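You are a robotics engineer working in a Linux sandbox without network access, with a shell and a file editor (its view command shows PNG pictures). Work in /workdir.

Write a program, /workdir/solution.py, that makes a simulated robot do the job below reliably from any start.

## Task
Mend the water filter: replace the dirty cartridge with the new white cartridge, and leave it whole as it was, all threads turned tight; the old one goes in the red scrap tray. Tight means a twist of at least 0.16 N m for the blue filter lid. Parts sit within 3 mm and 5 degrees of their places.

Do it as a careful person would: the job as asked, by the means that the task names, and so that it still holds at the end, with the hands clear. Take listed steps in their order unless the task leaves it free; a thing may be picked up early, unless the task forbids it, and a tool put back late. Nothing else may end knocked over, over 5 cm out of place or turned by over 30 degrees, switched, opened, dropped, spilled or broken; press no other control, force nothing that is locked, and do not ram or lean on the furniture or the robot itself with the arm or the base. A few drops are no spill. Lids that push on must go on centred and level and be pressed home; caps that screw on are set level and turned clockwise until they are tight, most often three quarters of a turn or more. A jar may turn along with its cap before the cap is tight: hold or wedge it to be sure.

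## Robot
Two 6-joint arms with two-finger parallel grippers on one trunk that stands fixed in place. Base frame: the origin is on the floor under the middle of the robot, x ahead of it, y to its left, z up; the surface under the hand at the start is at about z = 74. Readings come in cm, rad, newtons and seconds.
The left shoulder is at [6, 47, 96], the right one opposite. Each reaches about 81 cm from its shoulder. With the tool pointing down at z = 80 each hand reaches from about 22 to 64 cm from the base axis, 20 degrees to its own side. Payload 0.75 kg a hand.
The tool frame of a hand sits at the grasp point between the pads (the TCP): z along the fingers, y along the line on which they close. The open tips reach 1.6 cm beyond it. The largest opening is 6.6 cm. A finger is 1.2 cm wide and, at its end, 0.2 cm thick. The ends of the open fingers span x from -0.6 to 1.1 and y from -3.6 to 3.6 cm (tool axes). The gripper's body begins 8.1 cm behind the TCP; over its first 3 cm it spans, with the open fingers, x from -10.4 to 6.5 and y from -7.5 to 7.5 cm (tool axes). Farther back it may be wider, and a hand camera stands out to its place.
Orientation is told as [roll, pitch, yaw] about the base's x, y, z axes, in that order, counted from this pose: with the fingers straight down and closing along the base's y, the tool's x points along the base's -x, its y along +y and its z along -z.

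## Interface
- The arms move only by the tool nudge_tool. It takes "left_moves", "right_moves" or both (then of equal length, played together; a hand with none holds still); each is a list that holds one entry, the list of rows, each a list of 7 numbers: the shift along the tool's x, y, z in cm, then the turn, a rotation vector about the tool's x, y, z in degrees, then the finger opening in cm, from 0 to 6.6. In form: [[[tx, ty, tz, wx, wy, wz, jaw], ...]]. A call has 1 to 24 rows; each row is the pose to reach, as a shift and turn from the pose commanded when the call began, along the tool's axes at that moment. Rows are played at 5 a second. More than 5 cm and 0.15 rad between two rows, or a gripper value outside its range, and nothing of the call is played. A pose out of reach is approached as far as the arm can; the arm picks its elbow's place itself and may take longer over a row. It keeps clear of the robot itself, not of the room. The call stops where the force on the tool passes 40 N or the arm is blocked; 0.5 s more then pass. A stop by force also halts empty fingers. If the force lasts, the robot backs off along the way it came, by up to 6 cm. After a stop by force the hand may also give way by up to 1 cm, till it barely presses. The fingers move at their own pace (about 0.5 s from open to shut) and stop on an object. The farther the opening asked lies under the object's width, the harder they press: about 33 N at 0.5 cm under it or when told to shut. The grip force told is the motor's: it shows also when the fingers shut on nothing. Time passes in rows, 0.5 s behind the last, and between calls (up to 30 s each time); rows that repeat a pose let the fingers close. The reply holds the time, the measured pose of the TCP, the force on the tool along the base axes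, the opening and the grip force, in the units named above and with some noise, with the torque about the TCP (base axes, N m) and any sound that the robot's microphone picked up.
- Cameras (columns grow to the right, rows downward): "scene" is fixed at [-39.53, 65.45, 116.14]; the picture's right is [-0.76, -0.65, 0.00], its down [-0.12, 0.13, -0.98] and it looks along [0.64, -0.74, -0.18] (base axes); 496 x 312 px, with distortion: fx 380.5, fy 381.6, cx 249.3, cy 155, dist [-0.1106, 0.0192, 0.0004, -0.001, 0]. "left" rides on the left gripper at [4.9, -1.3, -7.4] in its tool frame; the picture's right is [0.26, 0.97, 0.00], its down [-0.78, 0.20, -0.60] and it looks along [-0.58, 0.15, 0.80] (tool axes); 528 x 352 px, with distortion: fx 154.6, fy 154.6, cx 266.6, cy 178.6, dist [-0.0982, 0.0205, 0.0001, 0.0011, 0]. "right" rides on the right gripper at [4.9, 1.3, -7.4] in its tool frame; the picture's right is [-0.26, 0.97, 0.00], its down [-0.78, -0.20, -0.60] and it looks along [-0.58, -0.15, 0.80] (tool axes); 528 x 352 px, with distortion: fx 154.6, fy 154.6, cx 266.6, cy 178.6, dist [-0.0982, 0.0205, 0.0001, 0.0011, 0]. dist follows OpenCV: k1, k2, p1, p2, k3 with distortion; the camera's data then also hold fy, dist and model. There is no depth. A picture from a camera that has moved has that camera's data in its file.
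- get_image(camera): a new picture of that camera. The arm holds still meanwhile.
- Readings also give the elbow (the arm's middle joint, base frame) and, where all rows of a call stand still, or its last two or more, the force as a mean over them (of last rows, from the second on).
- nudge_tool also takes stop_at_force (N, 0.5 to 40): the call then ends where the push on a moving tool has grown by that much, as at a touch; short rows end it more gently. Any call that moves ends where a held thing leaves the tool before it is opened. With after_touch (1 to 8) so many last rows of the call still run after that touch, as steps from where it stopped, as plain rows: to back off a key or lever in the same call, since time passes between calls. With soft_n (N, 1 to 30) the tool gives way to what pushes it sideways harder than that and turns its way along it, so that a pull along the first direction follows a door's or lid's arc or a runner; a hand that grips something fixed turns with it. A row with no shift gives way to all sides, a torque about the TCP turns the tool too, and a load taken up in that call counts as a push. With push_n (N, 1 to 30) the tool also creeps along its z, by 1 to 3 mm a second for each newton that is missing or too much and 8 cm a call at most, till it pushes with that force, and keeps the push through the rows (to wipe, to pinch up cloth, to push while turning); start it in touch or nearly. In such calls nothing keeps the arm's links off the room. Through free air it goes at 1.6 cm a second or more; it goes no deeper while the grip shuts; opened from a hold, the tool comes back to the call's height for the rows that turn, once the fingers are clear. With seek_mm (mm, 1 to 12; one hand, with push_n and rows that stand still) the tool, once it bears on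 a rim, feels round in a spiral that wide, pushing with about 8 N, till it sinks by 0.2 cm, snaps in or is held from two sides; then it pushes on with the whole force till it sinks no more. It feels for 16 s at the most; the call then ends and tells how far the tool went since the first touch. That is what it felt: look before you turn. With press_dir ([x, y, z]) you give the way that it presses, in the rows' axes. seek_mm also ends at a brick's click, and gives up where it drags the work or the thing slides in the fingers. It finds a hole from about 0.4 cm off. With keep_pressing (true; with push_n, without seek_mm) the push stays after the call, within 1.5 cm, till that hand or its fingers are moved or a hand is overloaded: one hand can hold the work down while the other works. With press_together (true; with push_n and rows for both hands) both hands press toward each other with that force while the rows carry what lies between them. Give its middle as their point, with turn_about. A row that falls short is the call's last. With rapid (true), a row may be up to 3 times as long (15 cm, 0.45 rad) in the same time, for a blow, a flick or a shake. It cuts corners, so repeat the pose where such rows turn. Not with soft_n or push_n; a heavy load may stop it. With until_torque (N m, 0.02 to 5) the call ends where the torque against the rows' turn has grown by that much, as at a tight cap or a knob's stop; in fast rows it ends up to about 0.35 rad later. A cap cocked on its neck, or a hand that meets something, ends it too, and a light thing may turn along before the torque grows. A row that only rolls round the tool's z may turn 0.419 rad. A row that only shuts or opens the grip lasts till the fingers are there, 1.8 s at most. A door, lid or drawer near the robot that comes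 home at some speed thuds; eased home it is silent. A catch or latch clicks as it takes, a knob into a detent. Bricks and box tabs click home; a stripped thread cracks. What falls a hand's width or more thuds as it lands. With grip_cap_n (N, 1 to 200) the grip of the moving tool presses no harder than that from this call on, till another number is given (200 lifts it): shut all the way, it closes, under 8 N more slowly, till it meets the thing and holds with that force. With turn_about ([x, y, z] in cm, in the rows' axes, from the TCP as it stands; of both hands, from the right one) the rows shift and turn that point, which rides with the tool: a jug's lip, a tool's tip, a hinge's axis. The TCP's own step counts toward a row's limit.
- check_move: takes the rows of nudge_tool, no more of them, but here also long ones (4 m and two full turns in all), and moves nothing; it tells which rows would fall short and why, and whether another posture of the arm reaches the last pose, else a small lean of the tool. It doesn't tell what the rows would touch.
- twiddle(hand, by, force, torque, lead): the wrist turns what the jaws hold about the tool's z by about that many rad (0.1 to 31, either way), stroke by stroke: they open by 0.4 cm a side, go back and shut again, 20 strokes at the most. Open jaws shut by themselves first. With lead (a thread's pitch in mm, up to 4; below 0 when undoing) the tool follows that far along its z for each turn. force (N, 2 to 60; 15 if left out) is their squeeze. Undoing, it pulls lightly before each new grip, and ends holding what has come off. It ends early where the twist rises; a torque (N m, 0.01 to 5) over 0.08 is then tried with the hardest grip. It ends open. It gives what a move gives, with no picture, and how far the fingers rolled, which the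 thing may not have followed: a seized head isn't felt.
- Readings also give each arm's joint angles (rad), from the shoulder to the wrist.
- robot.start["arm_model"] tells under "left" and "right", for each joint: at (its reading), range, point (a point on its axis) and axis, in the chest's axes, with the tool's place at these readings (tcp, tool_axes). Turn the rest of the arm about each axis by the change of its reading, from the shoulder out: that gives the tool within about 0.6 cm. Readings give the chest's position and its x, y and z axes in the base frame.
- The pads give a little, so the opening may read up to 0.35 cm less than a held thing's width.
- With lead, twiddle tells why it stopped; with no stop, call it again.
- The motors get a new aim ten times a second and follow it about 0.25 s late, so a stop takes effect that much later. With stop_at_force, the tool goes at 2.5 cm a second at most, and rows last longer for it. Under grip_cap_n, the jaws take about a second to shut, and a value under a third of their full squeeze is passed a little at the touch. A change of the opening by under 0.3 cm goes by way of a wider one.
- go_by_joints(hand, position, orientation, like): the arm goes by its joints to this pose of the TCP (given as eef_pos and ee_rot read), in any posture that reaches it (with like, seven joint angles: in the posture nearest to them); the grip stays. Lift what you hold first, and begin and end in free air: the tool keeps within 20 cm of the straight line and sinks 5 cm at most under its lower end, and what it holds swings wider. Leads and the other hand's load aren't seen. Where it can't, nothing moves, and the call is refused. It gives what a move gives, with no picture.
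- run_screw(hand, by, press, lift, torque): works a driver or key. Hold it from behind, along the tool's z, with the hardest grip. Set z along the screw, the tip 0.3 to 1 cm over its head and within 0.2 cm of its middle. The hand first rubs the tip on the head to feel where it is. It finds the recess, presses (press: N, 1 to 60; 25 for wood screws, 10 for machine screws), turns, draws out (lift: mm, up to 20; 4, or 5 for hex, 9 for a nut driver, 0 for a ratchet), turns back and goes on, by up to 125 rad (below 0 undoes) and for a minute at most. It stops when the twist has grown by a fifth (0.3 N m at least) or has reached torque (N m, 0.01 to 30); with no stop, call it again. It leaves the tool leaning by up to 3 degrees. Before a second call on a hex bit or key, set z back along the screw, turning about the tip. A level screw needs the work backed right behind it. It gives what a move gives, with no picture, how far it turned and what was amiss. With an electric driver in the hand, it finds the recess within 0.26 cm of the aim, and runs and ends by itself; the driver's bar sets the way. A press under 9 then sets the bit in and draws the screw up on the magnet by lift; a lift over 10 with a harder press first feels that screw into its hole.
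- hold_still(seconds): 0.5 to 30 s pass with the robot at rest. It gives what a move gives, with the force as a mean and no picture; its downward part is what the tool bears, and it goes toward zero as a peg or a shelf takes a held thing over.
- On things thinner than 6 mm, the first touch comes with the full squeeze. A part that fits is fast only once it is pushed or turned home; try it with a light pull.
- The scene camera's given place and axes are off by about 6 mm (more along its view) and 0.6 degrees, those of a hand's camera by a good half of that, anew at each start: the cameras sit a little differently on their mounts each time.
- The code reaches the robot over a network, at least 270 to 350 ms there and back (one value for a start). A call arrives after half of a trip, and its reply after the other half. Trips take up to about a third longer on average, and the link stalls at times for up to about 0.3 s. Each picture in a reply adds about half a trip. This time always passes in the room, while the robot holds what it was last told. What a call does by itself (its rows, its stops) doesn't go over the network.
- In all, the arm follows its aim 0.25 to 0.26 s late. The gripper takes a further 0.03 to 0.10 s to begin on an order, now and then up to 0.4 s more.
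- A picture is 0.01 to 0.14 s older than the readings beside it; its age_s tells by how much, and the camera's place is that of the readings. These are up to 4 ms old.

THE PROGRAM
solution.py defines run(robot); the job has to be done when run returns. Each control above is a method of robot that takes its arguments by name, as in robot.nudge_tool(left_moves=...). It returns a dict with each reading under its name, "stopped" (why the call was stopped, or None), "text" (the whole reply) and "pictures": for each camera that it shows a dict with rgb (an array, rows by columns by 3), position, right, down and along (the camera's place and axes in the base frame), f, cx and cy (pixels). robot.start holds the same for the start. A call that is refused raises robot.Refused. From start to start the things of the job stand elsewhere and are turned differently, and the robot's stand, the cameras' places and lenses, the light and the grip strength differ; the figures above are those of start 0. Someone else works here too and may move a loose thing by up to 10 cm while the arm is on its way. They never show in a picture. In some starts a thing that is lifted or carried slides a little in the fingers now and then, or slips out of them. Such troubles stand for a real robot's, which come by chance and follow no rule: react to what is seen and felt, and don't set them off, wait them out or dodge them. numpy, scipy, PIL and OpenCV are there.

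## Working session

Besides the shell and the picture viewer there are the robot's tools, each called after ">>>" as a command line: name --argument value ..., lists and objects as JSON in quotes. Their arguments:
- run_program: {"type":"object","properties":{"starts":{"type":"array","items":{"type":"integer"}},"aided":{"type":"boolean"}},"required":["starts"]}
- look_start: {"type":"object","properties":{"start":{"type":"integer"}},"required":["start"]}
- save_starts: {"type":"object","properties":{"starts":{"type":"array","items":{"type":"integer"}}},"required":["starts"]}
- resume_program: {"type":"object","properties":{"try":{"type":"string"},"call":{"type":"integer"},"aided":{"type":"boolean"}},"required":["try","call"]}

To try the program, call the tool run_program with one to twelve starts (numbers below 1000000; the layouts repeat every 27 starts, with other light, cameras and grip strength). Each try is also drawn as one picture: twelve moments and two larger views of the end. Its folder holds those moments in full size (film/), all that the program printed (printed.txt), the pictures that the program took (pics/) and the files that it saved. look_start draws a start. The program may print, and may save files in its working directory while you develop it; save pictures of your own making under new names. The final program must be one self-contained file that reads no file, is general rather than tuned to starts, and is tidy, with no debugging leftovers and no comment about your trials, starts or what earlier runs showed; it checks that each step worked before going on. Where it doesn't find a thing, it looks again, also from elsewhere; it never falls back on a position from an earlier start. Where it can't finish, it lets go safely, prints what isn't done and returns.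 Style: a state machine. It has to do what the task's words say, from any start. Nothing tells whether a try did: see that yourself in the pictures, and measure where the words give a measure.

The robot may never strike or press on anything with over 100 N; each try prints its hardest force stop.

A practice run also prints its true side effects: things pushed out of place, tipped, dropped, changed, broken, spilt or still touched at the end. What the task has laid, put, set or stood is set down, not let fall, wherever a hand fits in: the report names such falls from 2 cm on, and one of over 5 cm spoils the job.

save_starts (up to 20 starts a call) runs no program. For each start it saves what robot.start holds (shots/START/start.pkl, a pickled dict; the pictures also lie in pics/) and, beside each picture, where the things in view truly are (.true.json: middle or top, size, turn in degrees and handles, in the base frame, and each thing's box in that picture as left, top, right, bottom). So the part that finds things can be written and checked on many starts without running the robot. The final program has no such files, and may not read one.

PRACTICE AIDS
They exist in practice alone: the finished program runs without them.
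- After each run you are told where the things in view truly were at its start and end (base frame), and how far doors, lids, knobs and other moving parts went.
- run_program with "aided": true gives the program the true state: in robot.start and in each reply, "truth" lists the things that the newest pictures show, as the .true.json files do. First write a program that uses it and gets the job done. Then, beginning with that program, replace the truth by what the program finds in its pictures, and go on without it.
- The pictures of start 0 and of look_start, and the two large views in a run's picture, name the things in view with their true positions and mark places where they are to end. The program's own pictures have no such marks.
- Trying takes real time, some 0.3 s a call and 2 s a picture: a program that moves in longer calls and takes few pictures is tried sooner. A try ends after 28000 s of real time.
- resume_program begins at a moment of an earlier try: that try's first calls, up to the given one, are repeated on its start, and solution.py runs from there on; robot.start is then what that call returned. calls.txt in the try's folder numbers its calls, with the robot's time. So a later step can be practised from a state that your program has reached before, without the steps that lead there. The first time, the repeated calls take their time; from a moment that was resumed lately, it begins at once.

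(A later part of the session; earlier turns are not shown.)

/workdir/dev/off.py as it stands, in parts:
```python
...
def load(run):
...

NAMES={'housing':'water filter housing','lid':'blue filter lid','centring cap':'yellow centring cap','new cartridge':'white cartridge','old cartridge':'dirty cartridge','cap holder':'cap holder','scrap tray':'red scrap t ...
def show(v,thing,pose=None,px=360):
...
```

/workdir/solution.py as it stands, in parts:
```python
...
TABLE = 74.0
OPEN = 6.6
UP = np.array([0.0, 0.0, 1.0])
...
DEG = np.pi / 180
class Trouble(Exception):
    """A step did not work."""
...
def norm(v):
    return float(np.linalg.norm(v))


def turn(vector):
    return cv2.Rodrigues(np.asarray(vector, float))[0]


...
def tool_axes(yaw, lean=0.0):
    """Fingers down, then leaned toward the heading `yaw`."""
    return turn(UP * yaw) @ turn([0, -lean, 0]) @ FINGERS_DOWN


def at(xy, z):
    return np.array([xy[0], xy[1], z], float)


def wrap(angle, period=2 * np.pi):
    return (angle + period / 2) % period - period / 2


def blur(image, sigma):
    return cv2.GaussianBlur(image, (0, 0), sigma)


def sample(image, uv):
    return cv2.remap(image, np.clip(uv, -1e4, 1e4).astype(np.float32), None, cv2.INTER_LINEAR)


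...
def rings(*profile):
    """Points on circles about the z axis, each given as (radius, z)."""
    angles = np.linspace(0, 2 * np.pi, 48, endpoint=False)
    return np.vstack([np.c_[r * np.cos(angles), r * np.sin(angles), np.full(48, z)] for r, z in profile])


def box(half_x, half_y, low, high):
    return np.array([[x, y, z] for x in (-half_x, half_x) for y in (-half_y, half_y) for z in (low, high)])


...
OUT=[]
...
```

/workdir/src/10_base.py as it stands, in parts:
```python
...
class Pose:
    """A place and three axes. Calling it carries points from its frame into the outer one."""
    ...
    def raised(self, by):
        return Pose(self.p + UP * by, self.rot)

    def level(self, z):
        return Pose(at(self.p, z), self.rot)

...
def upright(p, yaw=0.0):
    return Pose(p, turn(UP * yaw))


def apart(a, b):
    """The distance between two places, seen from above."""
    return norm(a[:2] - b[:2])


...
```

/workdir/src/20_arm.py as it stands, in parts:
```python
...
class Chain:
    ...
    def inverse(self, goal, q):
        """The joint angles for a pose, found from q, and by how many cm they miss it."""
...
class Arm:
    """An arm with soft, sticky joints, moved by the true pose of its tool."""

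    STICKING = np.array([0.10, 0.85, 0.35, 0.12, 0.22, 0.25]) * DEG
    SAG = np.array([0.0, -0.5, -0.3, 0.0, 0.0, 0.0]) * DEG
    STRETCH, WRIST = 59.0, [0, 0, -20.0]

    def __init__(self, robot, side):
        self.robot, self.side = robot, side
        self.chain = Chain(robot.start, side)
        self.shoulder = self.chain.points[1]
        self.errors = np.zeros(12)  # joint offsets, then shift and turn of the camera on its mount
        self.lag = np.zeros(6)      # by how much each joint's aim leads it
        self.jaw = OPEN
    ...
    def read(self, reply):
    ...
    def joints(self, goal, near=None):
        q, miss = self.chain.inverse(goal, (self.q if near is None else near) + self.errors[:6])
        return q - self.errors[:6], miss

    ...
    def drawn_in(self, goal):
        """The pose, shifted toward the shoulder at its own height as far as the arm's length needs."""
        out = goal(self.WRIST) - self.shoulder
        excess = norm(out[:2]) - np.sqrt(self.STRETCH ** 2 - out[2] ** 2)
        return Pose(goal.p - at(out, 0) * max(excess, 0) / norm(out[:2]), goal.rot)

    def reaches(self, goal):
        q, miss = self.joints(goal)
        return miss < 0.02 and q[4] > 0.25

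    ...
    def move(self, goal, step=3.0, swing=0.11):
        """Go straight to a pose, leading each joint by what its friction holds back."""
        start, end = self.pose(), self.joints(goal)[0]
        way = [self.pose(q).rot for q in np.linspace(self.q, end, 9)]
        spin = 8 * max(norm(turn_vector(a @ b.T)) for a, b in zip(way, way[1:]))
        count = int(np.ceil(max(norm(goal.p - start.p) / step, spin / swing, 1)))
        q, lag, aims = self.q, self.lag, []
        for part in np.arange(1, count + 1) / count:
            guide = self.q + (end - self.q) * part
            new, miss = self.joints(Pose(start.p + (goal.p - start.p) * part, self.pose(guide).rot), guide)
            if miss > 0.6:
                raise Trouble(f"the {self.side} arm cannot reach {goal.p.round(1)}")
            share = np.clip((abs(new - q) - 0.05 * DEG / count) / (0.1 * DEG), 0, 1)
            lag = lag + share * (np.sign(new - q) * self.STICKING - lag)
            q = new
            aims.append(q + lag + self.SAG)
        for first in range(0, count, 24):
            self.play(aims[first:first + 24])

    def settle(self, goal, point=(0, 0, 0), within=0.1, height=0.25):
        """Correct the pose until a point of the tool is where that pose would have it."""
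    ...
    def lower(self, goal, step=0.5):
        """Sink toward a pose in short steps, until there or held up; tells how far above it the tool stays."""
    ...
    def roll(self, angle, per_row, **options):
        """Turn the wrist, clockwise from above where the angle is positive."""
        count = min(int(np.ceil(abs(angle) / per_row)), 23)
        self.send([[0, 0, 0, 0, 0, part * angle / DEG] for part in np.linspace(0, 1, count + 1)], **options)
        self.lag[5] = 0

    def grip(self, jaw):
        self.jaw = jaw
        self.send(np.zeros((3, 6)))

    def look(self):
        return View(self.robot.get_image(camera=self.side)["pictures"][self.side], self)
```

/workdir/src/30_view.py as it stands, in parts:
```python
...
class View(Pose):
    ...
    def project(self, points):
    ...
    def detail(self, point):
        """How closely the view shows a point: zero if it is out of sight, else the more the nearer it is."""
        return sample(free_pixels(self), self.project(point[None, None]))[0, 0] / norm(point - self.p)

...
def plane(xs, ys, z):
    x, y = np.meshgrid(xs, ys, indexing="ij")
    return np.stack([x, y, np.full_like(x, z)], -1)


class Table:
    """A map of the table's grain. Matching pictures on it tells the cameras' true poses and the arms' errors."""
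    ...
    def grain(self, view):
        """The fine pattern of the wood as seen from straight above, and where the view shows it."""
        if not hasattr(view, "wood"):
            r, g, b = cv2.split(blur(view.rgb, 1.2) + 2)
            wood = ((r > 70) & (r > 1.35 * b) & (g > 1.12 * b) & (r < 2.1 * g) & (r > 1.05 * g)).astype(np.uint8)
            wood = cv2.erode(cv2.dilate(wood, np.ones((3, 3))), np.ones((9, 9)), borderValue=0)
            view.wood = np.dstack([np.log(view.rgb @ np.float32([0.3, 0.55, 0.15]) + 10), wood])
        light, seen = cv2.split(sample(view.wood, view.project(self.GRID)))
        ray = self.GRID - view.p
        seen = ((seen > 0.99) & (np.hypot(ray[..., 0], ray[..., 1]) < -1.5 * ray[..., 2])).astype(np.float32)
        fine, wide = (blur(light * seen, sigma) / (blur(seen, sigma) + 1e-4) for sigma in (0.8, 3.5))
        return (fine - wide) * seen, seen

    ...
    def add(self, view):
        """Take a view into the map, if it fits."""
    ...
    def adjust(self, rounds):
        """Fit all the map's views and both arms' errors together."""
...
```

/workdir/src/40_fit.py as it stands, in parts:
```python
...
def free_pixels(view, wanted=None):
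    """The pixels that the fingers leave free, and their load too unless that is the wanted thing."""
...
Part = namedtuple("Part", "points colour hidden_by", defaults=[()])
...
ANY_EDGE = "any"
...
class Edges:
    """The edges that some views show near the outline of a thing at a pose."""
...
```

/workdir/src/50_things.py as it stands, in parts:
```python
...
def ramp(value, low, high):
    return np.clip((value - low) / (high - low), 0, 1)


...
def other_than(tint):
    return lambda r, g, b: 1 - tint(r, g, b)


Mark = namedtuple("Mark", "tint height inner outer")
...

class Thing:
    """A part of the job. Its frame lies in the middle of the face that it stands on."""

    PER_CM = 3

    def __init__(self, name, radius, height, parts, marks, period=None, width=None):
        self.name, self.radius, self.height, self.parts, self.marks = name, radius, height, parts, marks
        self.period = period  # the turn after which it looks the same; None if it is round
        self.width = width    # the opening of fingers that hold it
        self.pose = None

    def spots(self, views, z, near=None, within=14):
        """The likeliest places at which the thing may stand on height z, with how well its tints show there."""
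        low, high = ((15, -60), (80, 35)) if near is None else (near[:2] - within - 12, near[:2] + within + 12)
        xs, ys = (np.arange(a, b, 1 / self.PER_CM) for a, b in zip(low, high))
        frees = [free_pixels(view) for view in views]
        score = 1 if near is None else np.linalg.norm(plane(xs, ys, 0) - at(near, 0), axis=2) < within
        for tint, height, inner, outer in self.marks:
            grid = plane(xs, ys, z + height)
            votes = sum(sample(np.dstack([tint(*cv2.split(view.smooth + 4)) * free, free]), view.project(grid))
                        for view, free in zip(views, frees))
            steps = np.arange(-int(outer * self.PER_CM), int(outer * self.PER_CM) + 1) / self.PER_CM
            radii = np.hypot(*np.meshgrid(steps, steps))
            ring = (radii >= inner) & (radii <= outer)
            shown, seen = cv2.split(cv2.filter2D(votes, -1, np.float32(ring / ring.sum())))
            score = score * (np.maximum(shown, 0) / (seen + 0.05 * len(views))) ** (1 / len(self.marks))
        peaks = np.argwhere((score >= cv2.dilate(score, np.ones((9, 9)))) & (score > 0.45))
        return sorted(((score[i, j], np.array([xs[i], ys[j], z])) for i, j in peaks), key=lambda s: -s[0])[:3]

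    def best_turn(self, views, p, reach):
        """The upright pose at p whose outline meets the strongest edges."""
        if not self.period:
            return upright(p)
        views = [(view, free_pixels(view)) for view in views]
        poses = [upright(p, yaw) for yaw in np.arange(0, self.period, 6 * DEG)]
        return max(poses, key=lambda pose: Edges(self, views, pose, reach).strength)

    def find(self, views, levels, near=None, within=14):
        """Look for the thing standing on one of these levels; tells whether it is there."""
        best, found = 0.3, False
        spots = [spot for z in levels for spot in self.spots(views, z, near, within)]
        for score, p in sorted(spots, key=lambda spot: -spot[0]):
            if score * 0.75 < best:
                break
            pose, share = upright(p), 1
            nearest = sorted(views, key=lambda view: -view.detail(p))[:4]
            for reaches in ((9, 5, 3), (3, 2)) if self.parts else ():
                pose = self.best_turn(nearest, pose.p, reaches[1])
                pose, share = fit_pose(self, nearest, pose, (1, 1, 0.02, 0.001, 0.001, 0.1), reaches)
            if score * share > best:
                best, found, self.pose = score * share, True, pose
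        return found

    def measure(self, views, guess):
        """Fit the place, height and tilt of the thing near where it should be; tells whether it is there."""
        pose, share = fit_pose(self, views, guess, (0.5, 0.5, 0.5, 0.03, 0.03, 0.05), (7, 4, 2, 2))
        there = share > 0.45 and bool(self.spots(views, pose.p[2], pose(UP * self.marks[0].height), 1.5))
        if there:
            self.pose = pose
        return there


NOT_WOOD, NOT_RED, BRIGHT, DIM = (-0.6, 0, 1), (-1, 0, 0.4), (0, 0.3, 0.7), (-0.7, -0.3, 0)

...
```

View /workdir/view/a.png

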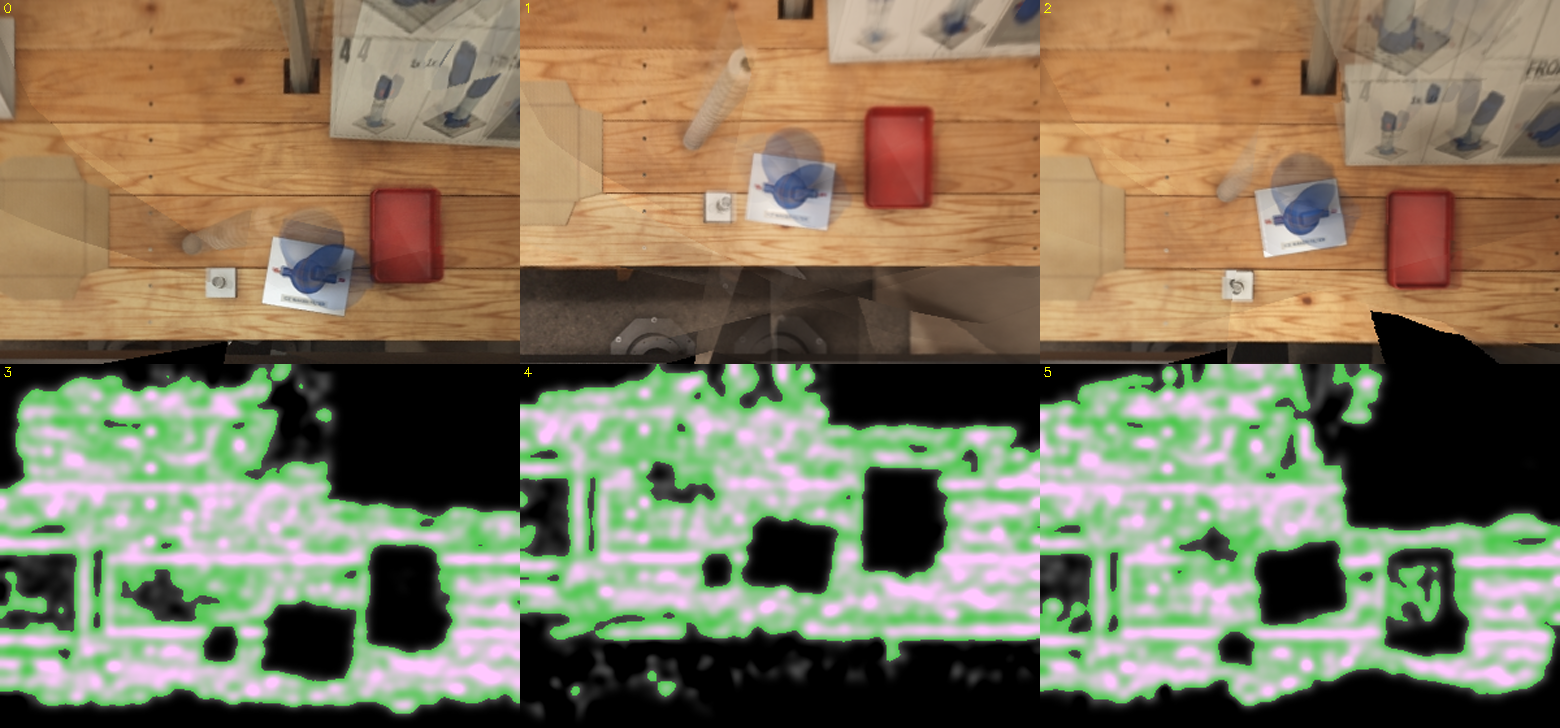

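```bash
cd /workdir && python3 - <<'E'
def sub(f,a,b):
    s=open(f).read();assert a in s,(f,a);open(f,'w').write(s.replace(a,b))
f='src/30_view.py'
sub(f,'(r < 2.1 * g)','(r < 1.9 * g)')
s=open(f).read().rstrip('\n')+'''

    def bare(self):
        """The cells of the map at which the views agree on the grain."""
        grains = [self.grain(view) for view in self.views]
        count = sum(seen for _, seen in grains)
        even = np.array([p / np.sqrt(blur(p * p, 4) / (blur(seen, 4) + 1e-3) + 1e-5) for p, seen in grains])
        agreement = (even.sum(0) ** 2 - (even ** 2).sum(0)) / np.maximum(count * (count - 1), 1)
        return cv2.morphologyEx(np.uint8(blur(agreement, 4) > 0.25), cv2.MORPH_CLOSE, np.ones((11, 11))) > 0


'''
open(f,'w').write(s)
f='src/20_arm.py'
sub(f,'59.0, [0','59.3, [0')
sub(f,'''        return miss < 0.02 and q[4] > 0.25''','''        return miss < 0.02 and q[4] > 0.25 and norm(goal(self.WRIST) - self.shoulder) < self.STRETCH''')
sub(f,'''self.pose(), self.joints(goal)[0]''','''self.pose(), self.joints(self.drawn_in(goal))[0]''')
sub(f,'''            new, miss = self.joints(Pose(start.p + (goal.p - start.p) * part, self.pose(guide).rot), guide)
''','''            between = Pose(start.p + (goal.p - start.p) * part, self.pose(guide).rot)
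            new, miss = self.joints(self.drawn_in(between), guide)
''')
f='src/50_things.py'
s=open(f).read()
a=s.index('class Thing:');b=s.index('NOT_WOOD, NOT_RED')
s=s[:a]+'''class Thing:
    """A part of the job. Its frame lies in the middle of the face that it stands on."""

    PER_CM = 3
    name, parts, marks = "", [], []
    radius = height = 0.0  # of the cylinder that the hand has to keep clear of
    foot = (0.0, 0.0)      # half the sides of the rectangle that it takes up on the table
    period = None          # the turn after which it looks the same; None if it is round
    width = gape = OPEN    # the opening of fingers that hold it, and of fingers about to
    leans = (0.0,)         # how the tool may lean when it takes it

    def __init__(self):
        self.pose = None

    def top(self):
        return self.pose.p[2] + self.height

    def gap(self, points):
        """How far points lie from its footprint, seen from above."""
        local = upright(self.pose.p, self.pose.yaw).inverse()(points)[..., :2]
        return np.linalg.norm(np.maximum(abs(local) - self.foot, 0), axis=-1)

    def spots(self, views, z, near=None, within=14, avoid=None):
        """The likeliest places at which the thing may stand on height z, with how well its tints show there."""
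        low, high = ((15, -60), (80, 35)) if near is None else (near[:2] - within - 12, near[:2] + within + 12)
        floor = plane(*(np.arange(a, b, 1 / self.PER_CM) for a, b in zip(low, high)), z)
        score = np.ones(floor.shape[:2])
        if near is not None:
            score *= np.linalg.norm(floor - at(near, z), axis=2) < within
        if avoid is not None:
            score *= avoid.gap(floor) > 0
        frees = [free_pixels(view) for view in views]
        for tint, height, inner, outer in self.marks:
            grid, votes = floor + UP * height, 0
            for view, free in zip(views, frees):
                ray = view.p - grid
                weight = ramp(ray[..., 2:] / np.linalg.norm(ray, axis=2, keepdims=True) ** 3, 0, 1 / 25 ** 2)
                votes += weight * sample(np.dstack([tint(*cv2.split(view.smooth + 4)) * free, free]), view.project(grid))
            steps = np.arange(-int(outer * self.PER_CM), int(outer * self.PER_CM) + 1) / self.PER_CM
            radii = np.hypot(*np.meshgrid(steps, steps))
            ring = (radii >= inner) & (radii <= outer)
            shown, seen = cv2.split(cv2.filter2D(votes, -1, ring / ring.sum()))
            score *= (np.maximum(shown, 0) / (seen + 0.05)) ** (1 / len(self.marks))
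        peaks = np.argwhere((score >= cv2.dilate(score, np.ones((9, 9)))) & (score > 0.5))
        return sorted(((score[i, j], floor[i, j]) for i, j in peaks), key=lambda spot: -spot[0])[:4]

    def best_turn(self, views, p, reach):
        """The upright pose at p whose outline meets the strongest edges."""
        if not self.period:
            return upright(p)
        views = [(view, free_pixels(view)) for view in views]
        poses = [upright(p, yaw) for yaw in np.arange(0, self.period, 6 * DEG)]
        return max(poses, key=lambda pose: Edges(self, views, pose, reach).strength)

    def find(self, views, levels, near=None, within=14, avoid=None):
        """Look for the thing standing on one of these levels; tells whether it is there."""
        best, found = 0.35, False
        spots = [spot for z in levels for spot in self.spots(views, z, near, within, avoid)]
        for score, p in sorted(spots, key=lambda spot: -spot[0]):
            if score * 0.85 < best:
                break
            pose, nearest = upright(p), sorted(views, key=lambda view: -view.detail(p + UP * self.height / 2))[:4]
            for reaches in (9, 5, 3), (3, 2):
                pose = self.best_turn(nearest, pose.p, reaches[1])
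                pose, share = fit_pose(self, nearest, pose, (1, 1, 0.02, 0.001, 0.001, 0.1), reaches)
            if score * share > best:
                best, found, self.pose = score * share, True, pose
        return found

    def measure(self, views, guess):
        """Fit the place, height and tilt of the thing near where it should be; tells whether it is there."""
        pose, share = fit_pose(self, views, guess, (0.5, 0.5, 0.5, 0.02, 0.02, 0.05), (7, 4, 2, 2))
        there = share > 0.5 and bool(self.spots(views, pose.p[2], pose(UP * self.marks[0].height), 1.5))
        if there:
            self.pose = pose
        return there


NOT_WOOD, NOT_RED, BRIGHT, DIM = (-0.6, 0, 1), (-1, 0, 0.4), (0, 0.3, 0.7), (-0.7, -0.3, 0)


def grasp(height, depth, lean):
    """The tool's pose in the frame of a thing whose axis crosses the pads at this height, `depth` beyond the TCP."""
    rot = tool_axes(0, lean)
    return Pose(UP * height - depth * rot[:, 2], rot)


class Housing(Thing):
    """The clear tube on its blue base and metal plate. It is carried by the body of its closed lid."""

    name, radius, height, foot, period = "housing", 3.3, 13.0, (8.0, 6.5), np.pi
    width, leans = 5.65, (0.45, 0.7, 0.9)
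    parts = [Part(box(8.03, 6.53, 0.4, 0.4), NOT_WOOD, (1, 2)),
             Part(rings((3.32, 0.4), (3.32, 4.1), (3.0, 4.4)), NOT_RED, (2, 3)),
             Part(rings((2.6, 4.4), (2.9, 19.5)), None),
             Part(box(7.0, 1.0, 1.0, 3.2), None)]
    marks = [Mark(pale, 0.4, 4.2, 6.3), Mark(other_than(pale), 2.0, 0, 3), Mark(other_than(brown), 2.0, 2.4, 4.2),
             Mark(other_than(pale), 0, 10.4, 11.5)]

    def hold(self, lean):
        return grasp(15.8, 0.4, lean)


class Lid(Thing):
    """The blue screw lid, taken by the bar on its top."""

    name, radius, height, foot, period = "lid", 2.9, 7.6, (2.9, 2.9), np.pi
    width = 1.1
    parts = [Part(rings((2.87, 0.3), (2.87, 5.5), (2.57, 5.8)), NOT_RED, (1,)),
             Part(box(2.27, 0.55, 5.8, 7.5), ANY_EDGE)]
    marks = [Mark(blue, 5.6, 0, 2.5), Mark(other_than(blue), 5.6, 3.3, 4.2)]

    def hold(self, lean):
        return grasp(7.7, 0, lean)


class Cap(Thing):
    """The yellow disc that centres the cartridge under the lid, taken by its knob. A stem hangs below it."""

    name, radius, height, foot = "centring cap", 2.2, 1.5, (2.2, 2.2)
    width, gape, leans = 1.25, 3.6, (0.12, 0.3, 0.5)
    parts = [Part(rings((2.15, 0), (2.15, 0.43)), (0.3, 0.7, -1.5), (1,)),
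             Part(rings((0.65, 0.43), (0.65, 1.5)), ANY_EDGE)]
    marks = [Mark(yellow, 0.4, 0.7, 1.9), Mark(other_than(yellow), 0.4, 2.5, 3.2)]

    def hold(self, lean):
        return grasp(1.05 + 0.5 * lean, 1.15, lean)


class Cartridge(Thing):
    """A cartridge, taken near its upper end."""

    radius, height, foot = 2.0, 12.2, (2.0, 2.0)
    width, leans = 3.8, (0.48, 0.65)

    def __init__(self, name, tint, end_colour):
        super().__init__()
        self.name = name
        self.parts = [Part(rings((1.95, 12.2)), end_colour), Part(rings((0.83, 12.2)), DIM),
                      Part(rings((1.97, 0), (1.97, 12.0)), ANY_EDGE, (0,))]
        self.marks = [Mark(dark, 12.2, 0, 0.5), Mark(tint, 12.2, 1.1, 1.75), Mark(other_than(dark), 12.2, 1.1, 1.75)]

    def hold(self, lean):
        return grasp(11.15, 0.5, lean)


class Holder(Thing):
    name, radius, height, foot, period = "cap holder", 4.0, 2.3, (2.8, 2.8), np.pi / 2
    parts = [Part(box(2.8, 2.8, 1.0, 1.0), (-0.3, 0, 1))]
    marks = [Mark(pale, 1.0, 1.3, 2.7), Mark(other_than(pale), 1.0, 4.0, 5.0)]


class Tray(Thing):
    name, radius, height, foot, period = "scrap tray", 10.8, 3.0, (6.0, 9.0), np.pi
    parts = [Part(np.vstack([box(5.9, 8.9, 3.0, 3.0), box(5.5, 8.5, 0, 0)]), (0.3, -1, 0))]
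    marks = [Mark(red, 1.5, 0, 5.5), Mark(red, 1.5, 0, 9.5), Mark(other_than(red), 1.5, 10.0, 12.0)]


'''
open(f,'w').write(s)
E
cat > src/60_bench.py <<'E'
# ---------------------------------------------------------------- handling

SEATED, CAPPED, SHUT, LOOSE = TABLE + 3.6, TABLE + 15.8, TABLE + 11.9, TABLE + 12.8  # cartridge, cap, lid, lid
IN_HOLDER, IN_TRAY = TABLE + 2.3, TABLE + 0.4
HOVER = 3.8
HAND = np.vstack([plane(np.linspace(-10.4, 6.5, 9), np.linspace(-7.5, 7.5, 9), -8.1).reshape(-1, 3),
                  plane(np.linspace(-2, 2, 3), np.linspace(-7, 7, 9), -3.5).reshape(-1, 3)])
SWIVELS = np.array([0, 20, -20, 40, -40, 60, -60, 90, -90]) * DEG


class Bench:
    """The arms, the things on the table and the ways of looking at and handling them."""

    def __init__(self, robot):
        self.arms = self.right, self.left = Arm(robot, "right"), Arm(robot, "left")
        self.table = Table(self.arms)
        self.housing, self.lid, self.cap, self.holder, self.tray = Housing(), Lid(), Cap(), Holder(), Tray()
        self.old, self.new = Cartridge("old cartridge", brown, ANY_EDGE), Cartridge("new cartridge", pale, BRIGHT)
        self.things = [self.housing, self.lid, self.cap, self.holder, self.tray, self.old, self.new]

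    def standing(self):
        """The things whose place is known and that no hand holds."""
        return [thing for thing in self.things if thing.pose and thing not in (self.right.load, self.left.load)]

    def clearance(self, tool, p):
        """The room between a hand that works at p and the things around."""
        points = tool(HAND)
        gaps = [np.hypot(np.maximum(np.linalg.norm((points - thing.pose.p)[:, :2], axis=1) - thing.radius, 0),
                         np.maximum(points[:, 2] - thing.top(), 0)).min()
                for thing in self.standing() if apart(thing.pose.p, p) > 2]
        return min(gaps + [3.0])

    def stance(self, arm, p, hold, yaws=None):
        """The upright pose at p in which the arm has most room for a thing so held; None if there is none."""
        poses = [upright(p, yaw) for yaw in (arm.heading(p) + SWIVELS - hold.yaw if yaws is None else yaws)]
        rooms = [(self.clearance(pose @ hold, p), pose) for pose in poses]
        for room, pose in sorted(rooms, key=lambda option: -option[0]):
            if room > 1 and arm.reaches(pose @ hold) and arm.reaches((pose @ hold).raised(HOVER)):
                return pose
        return None

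    def travel(self, arm, goal):
        """Go up, across and down to a pose, over whatever stands near the way."""
        now = arm.pose()
        way = np.linspace(now.p, goal.p, 20)[:, :2]
        hang = arm.hold.p[2] + 1.0 if arm.load else 2.0
        heights = [now.p[2], goal.p[2], TABLE + hang + 1]
        for thing in self.standing():
            gap = np.linalg.norm(way - thing.pose.p[:2], axis=1).min() - thing.radius
            if gap < 14:
                heights.append(thing.top() + (max(hang, 3.0) + 0.5 if gap < 7.5 else -2))
        for stop in now.level(max(heights)), goal.level(max(heights)):
            if min(norm(stop.p - now.p), norm(stop.p - goal.p)) > 0.6:
                arm.move(stop)
        arm.move(goal)

    def rest(self, arm):
        p = np.array([34.0, 38.0 * np.sign(arm.shoulder[1]), 104.0])
        self.travel(arm, Pose(p, tool_axes(arm.heading(p))))

    def view_of(self, arm, p, side=0.0, height=None):
        """Take a picture in which p shows beyond the fingertips, shifted to one side by this slope."""
        rot = turn(UP * (arm.heading(p) - arm.hold.yaw)) @ arm.hold.rot if arm.load else tool_axes(arm.heading(p), 0.3)
        ray, camera = rot @ [0, side, 1], rot @ arm.mount.p
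        height = height or arm.pose().p[2]
        place = p + ray * (height + camera[2] - p[2]) / ray[2] - camera
        place[0] = np.clip(place[0], 24, max(p[0], 24))
        self.travel(arm, Pose(place, rot))
        return arm.look()

    def locate(self, arm, thing, levels, views=None):
        """Find a thing near its last place: from here or in the given views, else from other places too."""
        views, near = views or [arm.look()], thing.pose.p
        avoid = self.housing if thing is self.holder else None
        for side in (0.35, -0.35, 0.0, None):
            if thing.find(views, levels, near, avoid=avoid):
                return
            if side is not None:
                views = views[-1:] + [self.view_of(arm, near, side, 101.0)]
        raise Trouble(f"the {thing.name} is not to be seen")

    def locate_site(self, arm, thing, height):
        """Find what a load is to go onto, looking past the load on both sides."""
        self.locate(arm, thing, [TABLE], [self.view_of(arm, thing.pose.p, side, height) for side in (0.28, -0.28)])
        return thing.pose.p

    def free_spot(self, thing, fits):
        """The nearest place on bare table, with room ahead of it, for which fits(place) holds."""
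        grid = Table.GRID
        gap = np.min([other.gap(grid) for other in self.standing() if other is not thing], 0)
        known = np.uint8(self.table.bare() | (np.minimum(gap, thing.gap(grid)) < 2.5))
        room = cv2.distanceTransform(np.pad(known, 1), cv2.DIST_L2, 5)[1:-1, 1:-1] / Table.PER_CM
        places = grid[::4, ::4][((gap > 6.5) & (room > 5) & (np.roll(room, -4 * Table.PER_CM, 0) > 8))[::4, ::4]]
        for place in sorted(places, key=lambda place: apart(place, thing.pose.p)):
            if fits(place):
                return place
        raise Trouble(f"there is no free place for the {thing.name}")

    def plan_grasp(self, arm, thing, p, yaws=None, then=()):
        """A tool pose that takes the thing at p and could also put it at the places `then`; None if there is none."""
        for hold in map(thing.hold, thing.leans):
            pose = self.stance(arm, p, hold, yaws)
            if pose and all(self.stance(arm, place, hold) for place in then):
                return pose @ hold
        return None

    def bar_yaws(self, middle=0.0):
        """The two turns of the tool that fit the lid's bar, first the one nearer to `middle` from the arm's heading."""
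        heading = self.right.heading(self.lid.pose.p) + middle
        yaw = heading + wrap(self.lid.pose.yaw - heading, np.pi)
        return [yaw, yaw + np.pi]

    def take(self, arm, thing, levels, then=()):
        """Grip a standing thing, looking again until it is where the hand expects it."""
        if arm.load is thing:
            return
        arm.jaw, aimed = thing.gape, None
        for _ in range(5):
            tool = self.plan_grasp(arm, thing, thing.pose.p, self.bar_yaws() if thing is self.lid else None, then)
            if tool is None:
                raise Trouble(f"the {arm.side} hand cannot get at the {thing.name}")
            if aimed and norm(tool.p - aimed.p) < 1.2 and norm(tool.rot - aimed.rot) < 0.15:
                arm.settle(tool.raised(1.8), within=0.25, height=0.8)
                return self.seize(arm, thing, tool)
            self.travel(arm, tool.raised(HOVER + (2 if thing is self.housing else 0)))
            if thing is self.housing:
                self.locate(arm, self.lid, [SHUT])
                thing.pose = upright(at(self.lid.pose.p, TABLE), thing.pose.yaw)
            else:
                self.locate(arm, thing, levels)
            aimed = tool
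        raise Trouble(f"the {thing.name} does not stay in its place")

    def seize(self, arm, thing, tool):
        """Shut the fingers at a tool pose and check that they hold the thing."""
        arm.settle(tool, height=0.12 if thing is self.cap else 0.25)
        pose = thing.pose if thing is self.housing else upright(thing.pose.p, tool.yaw)
        hold = pose.inverse() @ arm.pose()
        arm.grip(0)
        if abs(arm.opening - thing.width) > 0.35:
            raise Trouble(f"the fingers missed the {thing.name}")
        arm.load, arm.hold = thing, hold

    def lift(self, arm, z):
        """Raise the load straight up until its foot is at height z."""
        pose = arm.pose()
        arm.move(pose.raised(max(z + arm.hold.p[2] - pose.p[2], 0)), step=0.7)

    def check_hold(self, arm):
        """See how the load sits in the fingers."""
        view, thing = arm.look(), arm.load
        tool, fits = view.tool(), []
        for slide, swing in (0, 0), (0.6, 0), (0, 0.15), (0, -0.15), (1.2, 0), (0.6, 0.15), (0.6, -0.15):
            guess = tool @ Pose(UP * slide, turn([0, swing, 0])) @ arm.hold.inverse()
            fits.append(fit_pose(thing, [view], guess, (0.3, 0.1, 0.4, 0.01, 0.06, 0.01), (9, 5, 3, 2), tool))
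            if fits[-1][1] > 0.65:
                break
        pose, share = max(fits, key=lambda fit: fit[1])
        if share < 0.35:
            raise Trouble(f"the {thing.name} does not sit right in the hand")
        arm.hold = pose.inverse() @ tool

    def put(self, arm, p, entry, yaws=None, slack=0.35):
        """Line the load up `entry` cm over p, lower it until it rests there and let go."""
        thing, pose = arm.load, self.stance(arm, p, arm.hold, yaws)
        if pose is None:
            raise Trouble(f"the {arm.side} hand cannot bring the {thing.name} to {p.round(1)}")
        self.travel(arm, (pose @ arm.hold).raised(entry + 1.2))
        self.check_hold(arm)
        tool, foot = pose @ arm.hold, arm.hold.inverse().p
        arm.settle(tool.raised(entry), foot, height=0.3)
        if entry > 3:
            if arm.lower(tool.raised(entry - 1.6)) > 0.5 or arm.lower(tool.raised(1.3), step=1.2) > 0.5:
                raise Trouble(f"the {thing.name} is held up on its way down")
            arm.settle(tool.raised(1.0), foot, height=0.3)
        if arm.lower(tool.raised(-0.15)) > slack + 0.15:
            raise Trouble(f"the {thing.name} does not go home")
        self.release(arm)
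        arm.move(arm.pose().raised(HOVER), step=1.5)

    def release(self, arm):
        thing, arm.load = arm.load, None
        thing.pose = arm.pose() @ arm.hold.inverse()
        arm.grip(thing.gape)

    def confirm(self, arm, thing, p, within=0.3):
        """Check in a picture that a thing stands upright at p."""
        if not thing.measure([arm.look()], upright(p, thing.pose.yaw)):
            raise Trouble(f"the {thing.name} is not seen where it was put")
        if apart(thing.pose(UP * thing.height / 2), p) > within or abs(thing.pose.p[2] - p[2]) > 0.35:
            raise Trouble(f"the {thing.name} does not sit in its place")


E
cat > src/70_job.py <<'E'
# ---------------------------------------------------------------- the job

THREAD = 3 * 2 * np.pi  # from tight to free
SNUG, TIGHT = 0.25, 0.36  # N m: the least twist that counts, and the twist aimed for
SURVEY = {  # places of the tool, each with its yaw and lean
    "left": [(40, 14, 103, -0.7, 0.4), (44, 13, 100, -2.2, 0.0), (46, 16, 100, 0.6, 0.0), (48, 18, 100, -0.6, 0.7)],
    "right": [(40, -30, 105, 0.5, 0.3), (34, -40, 103, 0.2, 0.0), (42, -20, 100, -0.9, 0.0), (46, -16, 103, 0.7, 0.6),
              (34, -8, 104, 0.9, 0.3), (42, -13, 100, 2.3, 0.0), (38, -16, 100, 0.7, 0.0)],
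}


class Job(Bench):
    """The state machine. Each state does one step, checks it and names the next state."""

    def __init__(self, robot):
        super().__init__(robot)
        self.wound = THREAD  # how far the lid is screwed on
        self.home = None     # where the filter stood before it was drawn nearer

    def survey(self):
        """Calibrate the arms and find the things."""
        shift = np.array([1.5, 1.0, 1.0]) * min(len(self.table.views), 2)
        views = []
        for arm in self.left, self.right:
            views.append(arm.look())
            for *p, yaw, lean in SURVEY[arm.side]:
                arm.move(Pose(p + shift, tool_axes(yaw, lean)))
                views.append(arm.look())
            self.rest(arm)
        views = views[1:] + views[:1]
        for _ in range(2):
            views = [view for view in views if not self.table.add(view)]
        self.table.adjust(3)
        views = self.table.views
        if any(sum(view.arm is arm for view in views) < len(SURVEY[arm.side]) for arm in self.arms):
            raise Trouble("too few pictures show the table")
        for thing in self.housing, self.new, self.holder, self.tray:
            if not thing.find(views, [TABLE], avoid=None if thing is self.housing else self.housing):
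                raise Trouble(f"the {thing.name} is not to be seen")
        if not self.lid.find(views, [SHUT], self.housing.pose.p, 3):
            raise Trouble("the lid is not to be seen")
        return self.draw_near

    def shift_filter(self, p):
        """Carry the closed filter to p, just clear of the table."""
        arm = self.right
        self.take(arm, self.housing, [TABLE], then=[p])
        start, tool = self.housing.pose, arm.pose()
        goal = Pose(tool.p + at(p - start.p, 0), tool.rot)
        try:
            arm.move(tool.raised(1.2), step=0.4)
            arm.move(goal.raised(1.2), step=0.5)
            arm.settle(goal.raised(0.8), within=0.15, height=0.7)
        finally:
            arm.lower(arm.pose().level(goal.p[2] - 0.2))
            arm.load = self.housing
            self.release(arm)
            self.lid.pose = self.housing.pose @ start.inverse() @ self.lid.pose
        self.locate_site(arm, self.housing, 100.0)
        self.lid.pose = upright(at(self.housing.pose.p, SHUT), self.lid.pose.yaw)
        return start.p

    def draw_near(self):
        """Bring the filter to where the right hand can lift the lid straight off."""
        p = self.housing.pose.p
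        high = upright(at(p, CAPPED + 2.0)) @ self.lid.hold(0.0)
        lack = self.right.drawn_in(high).p - high.p
        if norm(lack) < 0.01:
            return self.unscrew
        start = self.shift_filter(p + lack + lack / norm(lack))
        self.home = start if self.home is None else self.home
        return self.draw_near

    def stroke(self, angle, per_row, **options):
        """Grip the lid's bar anew and turn it by up to `angle`, pressing the filter onto the table."""
        arm, lid, sign = self.right, self.lid, np.sign(angle)

        def tool():
            return upright(at(lid.pose(UP * 6.5), lid.pose.p[2]), self.bar_yaws(sign * 78 * DEG)[0]) @ lid.hold(0.0)

        if arm.load:
            self.release(arm)
            arm.move(Pose(tool().p + UP, tool_axes(arm.pose().yaw)))
        else:
            arm.jaw = OPEN
            self.travel(arm, tool().raised(HOVER))
        arm.move(tool().raised(1.0), swing=0.14)
        if not lid.measure([arm.look()], upright(lid.pose.p, lid.pose.yaw)):
            raise Trouble("the lid is not where it was")
        self.seize(arm, lid, tool())
        before = arm.q[5]
        arm.roll(sign * min(abs(angle), 165 * DEG - sign * before), per_row, push_n=8, **options)
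        self.wound += arm.q[5] - before

    def find_lid(self):
        """Find the filter with the lid on it."""
        arm = self.right
        arm.jaw = OPEN
        p = self.locate_site(arm, self.housing, 100.0)
        self.lid.pose = upright(p)
        self.locate(arm, self.lid, [np.interp(self.wound, (0, THREAD), (LOOSE, SHUT))])

    def unscrew(self):
        arm = self.right
        if not arm.load:
            before = self.housing.pose.p
            self.find_lid()
            if apart(self.housing.pose.p, before) > 0.7:
                return self.draw_near
        for spare in 0.7, 3.0, 6.0:
            while self.wound > 0.2 - spare or not arm.load:
                self.stroke(-max(self.wound + spare, 0.3), 15 * DEG)
            down = arm.pose()
            arm.move(down.raised(2.2), step=0.4)
            if not self.housing.measure([arm.look()], self.housing.pose) or self.housing.pose.p[2] < TABLE + 0.9:
                self.wound = 0.0
                return self.park_lid
            self.housing.pose = self.housing.pose.level(TABLE)
            arm.lower(down)
        raise Trouble("the lid does not come off")

    def park_lid(self):
        arm, lid = self.right, self.lid
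        if self.cap.pose is None:
            self.cap.pose, self.old.pose = (upright(at(self.housing.pose.p, z)) for z in (CAPPED, SEATED))
        self.take(arm, lid, [LOOSE, TABLE])
        self.lift(arm, CAPPED + 2.2)
        p = self.free_spot(lid, lambda p: self.stance(arm, p, arm.hold))
        self.put(arm, p, 1.0)
        self.confirm(arm, lid, p, within=1.5)
        return self.park_cap

    def park_cap(self):
        arm, cap = self.right, self.cap
        self.take(arm, cap, [CAPPED, IN_HOLDER], then=[at(self.holder.pose.p, IN_HOLDER)])
        self.lift(arm, cap.pose.p[2] + 2.5)
        p = at(self.locate_site(arm, self.holder, 92.0), IN_HOLDER)
        self.put(arm, p, 1.5)
        self.confirm(arm, cap, p, within=0.7)
        return self.scrap_old

    def scrap_old(self):
        arm, old = self.right, self.old
        self.take(arm, old, [SEATED, IN_TRAY])
        self.lift(arm, self.housing.top() + 1.2)
        p = at(self.locate_site(arm, self.tray, 100.0), IN_TRAY)
        self.put(arm, p, 1.0)
        self.confirm(arm, old, p, within=2.0)
        return self.fetch_new

    def fetch_new(self):
        """Take the new cartridge with the right hand, or have the left hand bring it nearer."""
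        seat = [at(self.housing.pose.p, SEATED)]
        if self.left.load or not self.plan_grasp(self.right, self.new, self.new.pose.p, then=seat):
            return self.pass_new
        self.take(self.right, self.new, [TABLE], then=seat)
        self.lift(self.right, TABLE + 2.0)
        return self.insert_new

    def pass_new(self):
        arm, new = self.left, self.new
        self.rest(self.right)
        self.take(arm, new, [TABLE])
        self.lift(arm, TABLE + 2.0)

        def fits(p):
            beyond = p + turn(UP * self.right.heading(p))[:, 0] * 3
            return self.plan_grasp(self.right, new, beyond, then=[p]) and self.stance(arm, p, arm.hold)

        p = self.free_spot(new, fits)
        self.put(arm, p, 0.8)
        self.confirm(arm, new, p, within=1.5)
        self.rest(arm)
        return self.fetch_new

    def insert_new(self):
        arm = self.right
        if not arm.load:
            return self.fetch_new
        p = at(self.locate_site(arm, self.housing, 101.0), SEATED)
        self.put(arm, p, self.housing.top() + 0.7 - SEATED)
        self.confirm(arm, self.new, p)
        return self.refit_cap

    def refit_cap(self):
        arm, cap = self.right, self.cap
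        self.take(arm, cap, [IN_HOLDER, CAPPED], then=[at(self.housing.pose.p, CAPPED)])
        self.lift(arm, cap.pose.p[2] + 2.5)
        self.new.pose = upright(at(self.locate_site(arm, self.housing, 98.0), SEATED))
        self.travel(arm, (upright(self.new.pose.p, arm.heading(self.new.pose.p)) @ arm.hold).level(96.0))
        self.locate(arm, self.new, [SEATED])
        self.put(arm, at(self.new.pose.p, CAPPED), 1.5)
        self.confirm(arm, cap, at(self.housing.pose.p, CAPPED))
        return self.set_lid

    def set_lid(self):
        arm, lid = self.right, self.lid
        self.take(arm, lid, [TABLE, LOOSE])
        self.lift(arm, lid.pose.p[2] + 5.0)
        p = at(self.locate_site(arm, self.housing, 101.0), LOOSE)
        lid.pose = upright(p, self.housing.pose.yaw)
        self.put(arm, p, CAPPED + 1.1 - LOOSE, self.bar_yaws(78 * DEG), slack=0.45)
        self.confirm(arm, lid, p)
        return self.tighten

    def tighten(self):
        arm, lid = self.right, self.lid
        while self.wound < 1.5 * THREAD:
            self.stroke(np.pi, 8 * DEG, until_torque=0.22)
            for _ in range(8):
                if not (arm.stopped or 0.14 < arm.twist) or arm.twist > TIGHT or arm.q[5] > 168 * DEG:
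                    break
                arm.roll(5 * DEG, 2 * DEG, push_n=10)
            if arm.twist > TIGHT or (arm.twist > SNUG and arm.q[5] < 160 * DEG):
                break
        else:
            raise Trouble("the thread does not take")
        arm.roll(-2 * DEG, 2 * DEG)
        self.release(arm)
        arm.move(arm.pose().raised(2.0))
        self.confirm(arm, lid, at(lid.pose.p, SHUT), within=1.0)
        return self.put_back

    def put_back(self):
        if self.home is not None:
            self.shift_filter(self.home)
        return self.withdraw

    def withdraw(self):
        self.rest(self.right)
        return None

    def back_off(self):
        """After a step that went wrong: open an empty hand and raise it."""
        for arm in self.arms:
            if arm.pose().p[2] < 100:
                if not arm.load:
                    arm.grip(OPEN)
                arm.move(arm.pose().level(101.0), step=1.0)


def run(robot):
    job = Job(robot)
    state, failures = job.survey, Counter()
    while state:
        print(state.__name__)
        try:
            state = state()
        except (Trouble, robot.Refused) as trouble:
            print(f"  {trouble}")
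            failures[state.__name__] += 1
            job.back_off()
            if failures[state.__name__] > 2:
                print(f"Not done: the job stopped at the step {state.__name__}.")
                return
    print("Done.")
E
cat > dev/trace.py <<'E'

# ---- dev tracing
import pickle,traceback,time
LOG=[];OUT=[];TRUTH={};MARK=[]
np.set_printoptions(precision=2,suppress=True,linewidth=200)
NAMES={'housing':'water filter housing','lid':'blue filter lid','centring cap':'yellow centring cap','new cartridge':'white cartridge','old cartridge':'dirty cartridge','cap holder':'cap holder','scrap tray':'red scrap tray'}
def log(*a): OUT.append(f'[{len(LOG)-1}] '+' '.join(map(str,a)))
_print=print
def print(*a): log('#####',*a);_print(*a) if a[0].startswith((' ','Not','Done')) else 0
class Rec:
    def __init__(s,robot):
        s.r=robot; s.start=robot.start; s.Refused=robot.Refused; LOG.append(('start',{},robot.start,None)); s.note(robot.start)
    def note(s,o):
        for t in o.get('truth',[]): TRUTH[t['name']]=t
    def __getattr__(s,n):
        def f(**k):
            o=getattr(s.r,n)(**k); J=JOB[0]
            LOG.append((n,k,o,{a.side:(a.errors,a.load and a.load.name,a.hold and (a.hold.p,a.hold.rot)) for a in J.arms})); s.note(o)
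            ex=[l for l in o.get('text','').split('\n') if not l.startswith(('left_','right_','chest','clock')) and 'joints allow' not in l]
            if ex and n!='get_image': log('TEXT',ex)
            return o
        return f
def vs(thing,pose):
    t=TRUTH.get(NAMES[thing.name]);s='%s %s y%.0f t%.1f'%(thing.name,pose.p,pose.yaw/DEG,pose.tilt/DEG)
    if t: s+=' | err %s y%s t%s'%(pose(UP*(.3 if thing.name=='centring cap' else thing.height/2))-t['centre'],t['yaw'],t['tilt'])
    return s
def st(A):
    P=A.pose();return '%s %s y%.0f l%.1f Fz%.0f Tz%.2f j%.2f'%(A.side[0],P.p,P.yaw/DEG,180-P.tilt/DEG,A.push,A.twist,A.opening)
def tru(thing):
    t=TRUTH.get(NAMES[thing.name]);return '%s%s y%s t%s'%(thing.name[:3],t['centre'],t['yaw'],t['tilt']) if t else ''
def hook(cls,name,after):
    f=getattr(cls,name)
    def g(*a,**k):
        n=len(LOG);r=f(*a,**k);log(name,after(r,len(LOG)-n,*a));return r
    g.__name__=name;setattr(cls,name,g)
SH=[0];_fit=fit_pose
def fit_pose(*a,**k):
    r=_fit(*a,**k);SH.append(round(float(r[1]),2));return r
def shares():
    s=SH[1:];del SH[1:];return s[-6:]
hook(Thing,'find',lambda r,n,t,*a:(vs(t,t.pose) if r else t.name+' NOT FOUND')+' %s'%shares()[1::2])
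hook(Thing,'measure',lambda r,n,t,*a:(vs(t,t.pose) if r else t.name+' NOT THERE')+' %s'%shares())
hook(Bench,'check_hold',lambda r,n,b,A:vs(A.load,A.pose()@A.hold.inverse())+' hold %s l%.1f %s'%(A.hold.p,180-A.hold.tilt/DEG,shares()))
hook(Bench,'seize',lambda r,n,b,A,t,tool:'n%d '%n+st(A)+' hold %s '%A.hold.p+tru(t))
hook(Arm,'lower',lambda r,n,A,*a:'n%d gap %.2f '%(n,r)+st(A)+' '+(tru(A.load) if A.load else ''))
hook(Arm,'roll',lambda r,n,A,*a:'%.0f '%(a[0]/DEG)+st(A)+' '+tru(JOB[0].lid)+' '+tru(JOB[0].housing))
JOB=[];_init=Job.__init__
def init(s,r): JOB.append(s);_init(s,r)
Job.__init__=init
_run=run
def run(robot):
    try: _run(Rec(robot))
    except Exception: log(traceback.format_exc());_print(traceback.format_exc()[-600:])
    finally:
        log('END',*[tru(t) for t in JOB[0].things])
        pickle.dump(LOG,open('log.pkl','wb'));open('dev.txt','w').write('\n'.join(OUT)+'\n')
E
cat > dev/mk.sh <<'E'
# sh dev/mk.sh        -> traced build;  sh dev/mk.sh final -> tidy build
if [ "$1" = final ]; then cat src/[1-8]*.py > solution.py; else cat src/[1-8]*.py dev/trace.py > solution.py; fi
python3 -c "import ast;ast.parse(open('solution.py').read())"
E
sh dev/mk.sh; python3 -c "import solution"; python3 -m pyflakes solution.py 2>&1 | head
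```

```text
python3.13: No module named pyflakes
```

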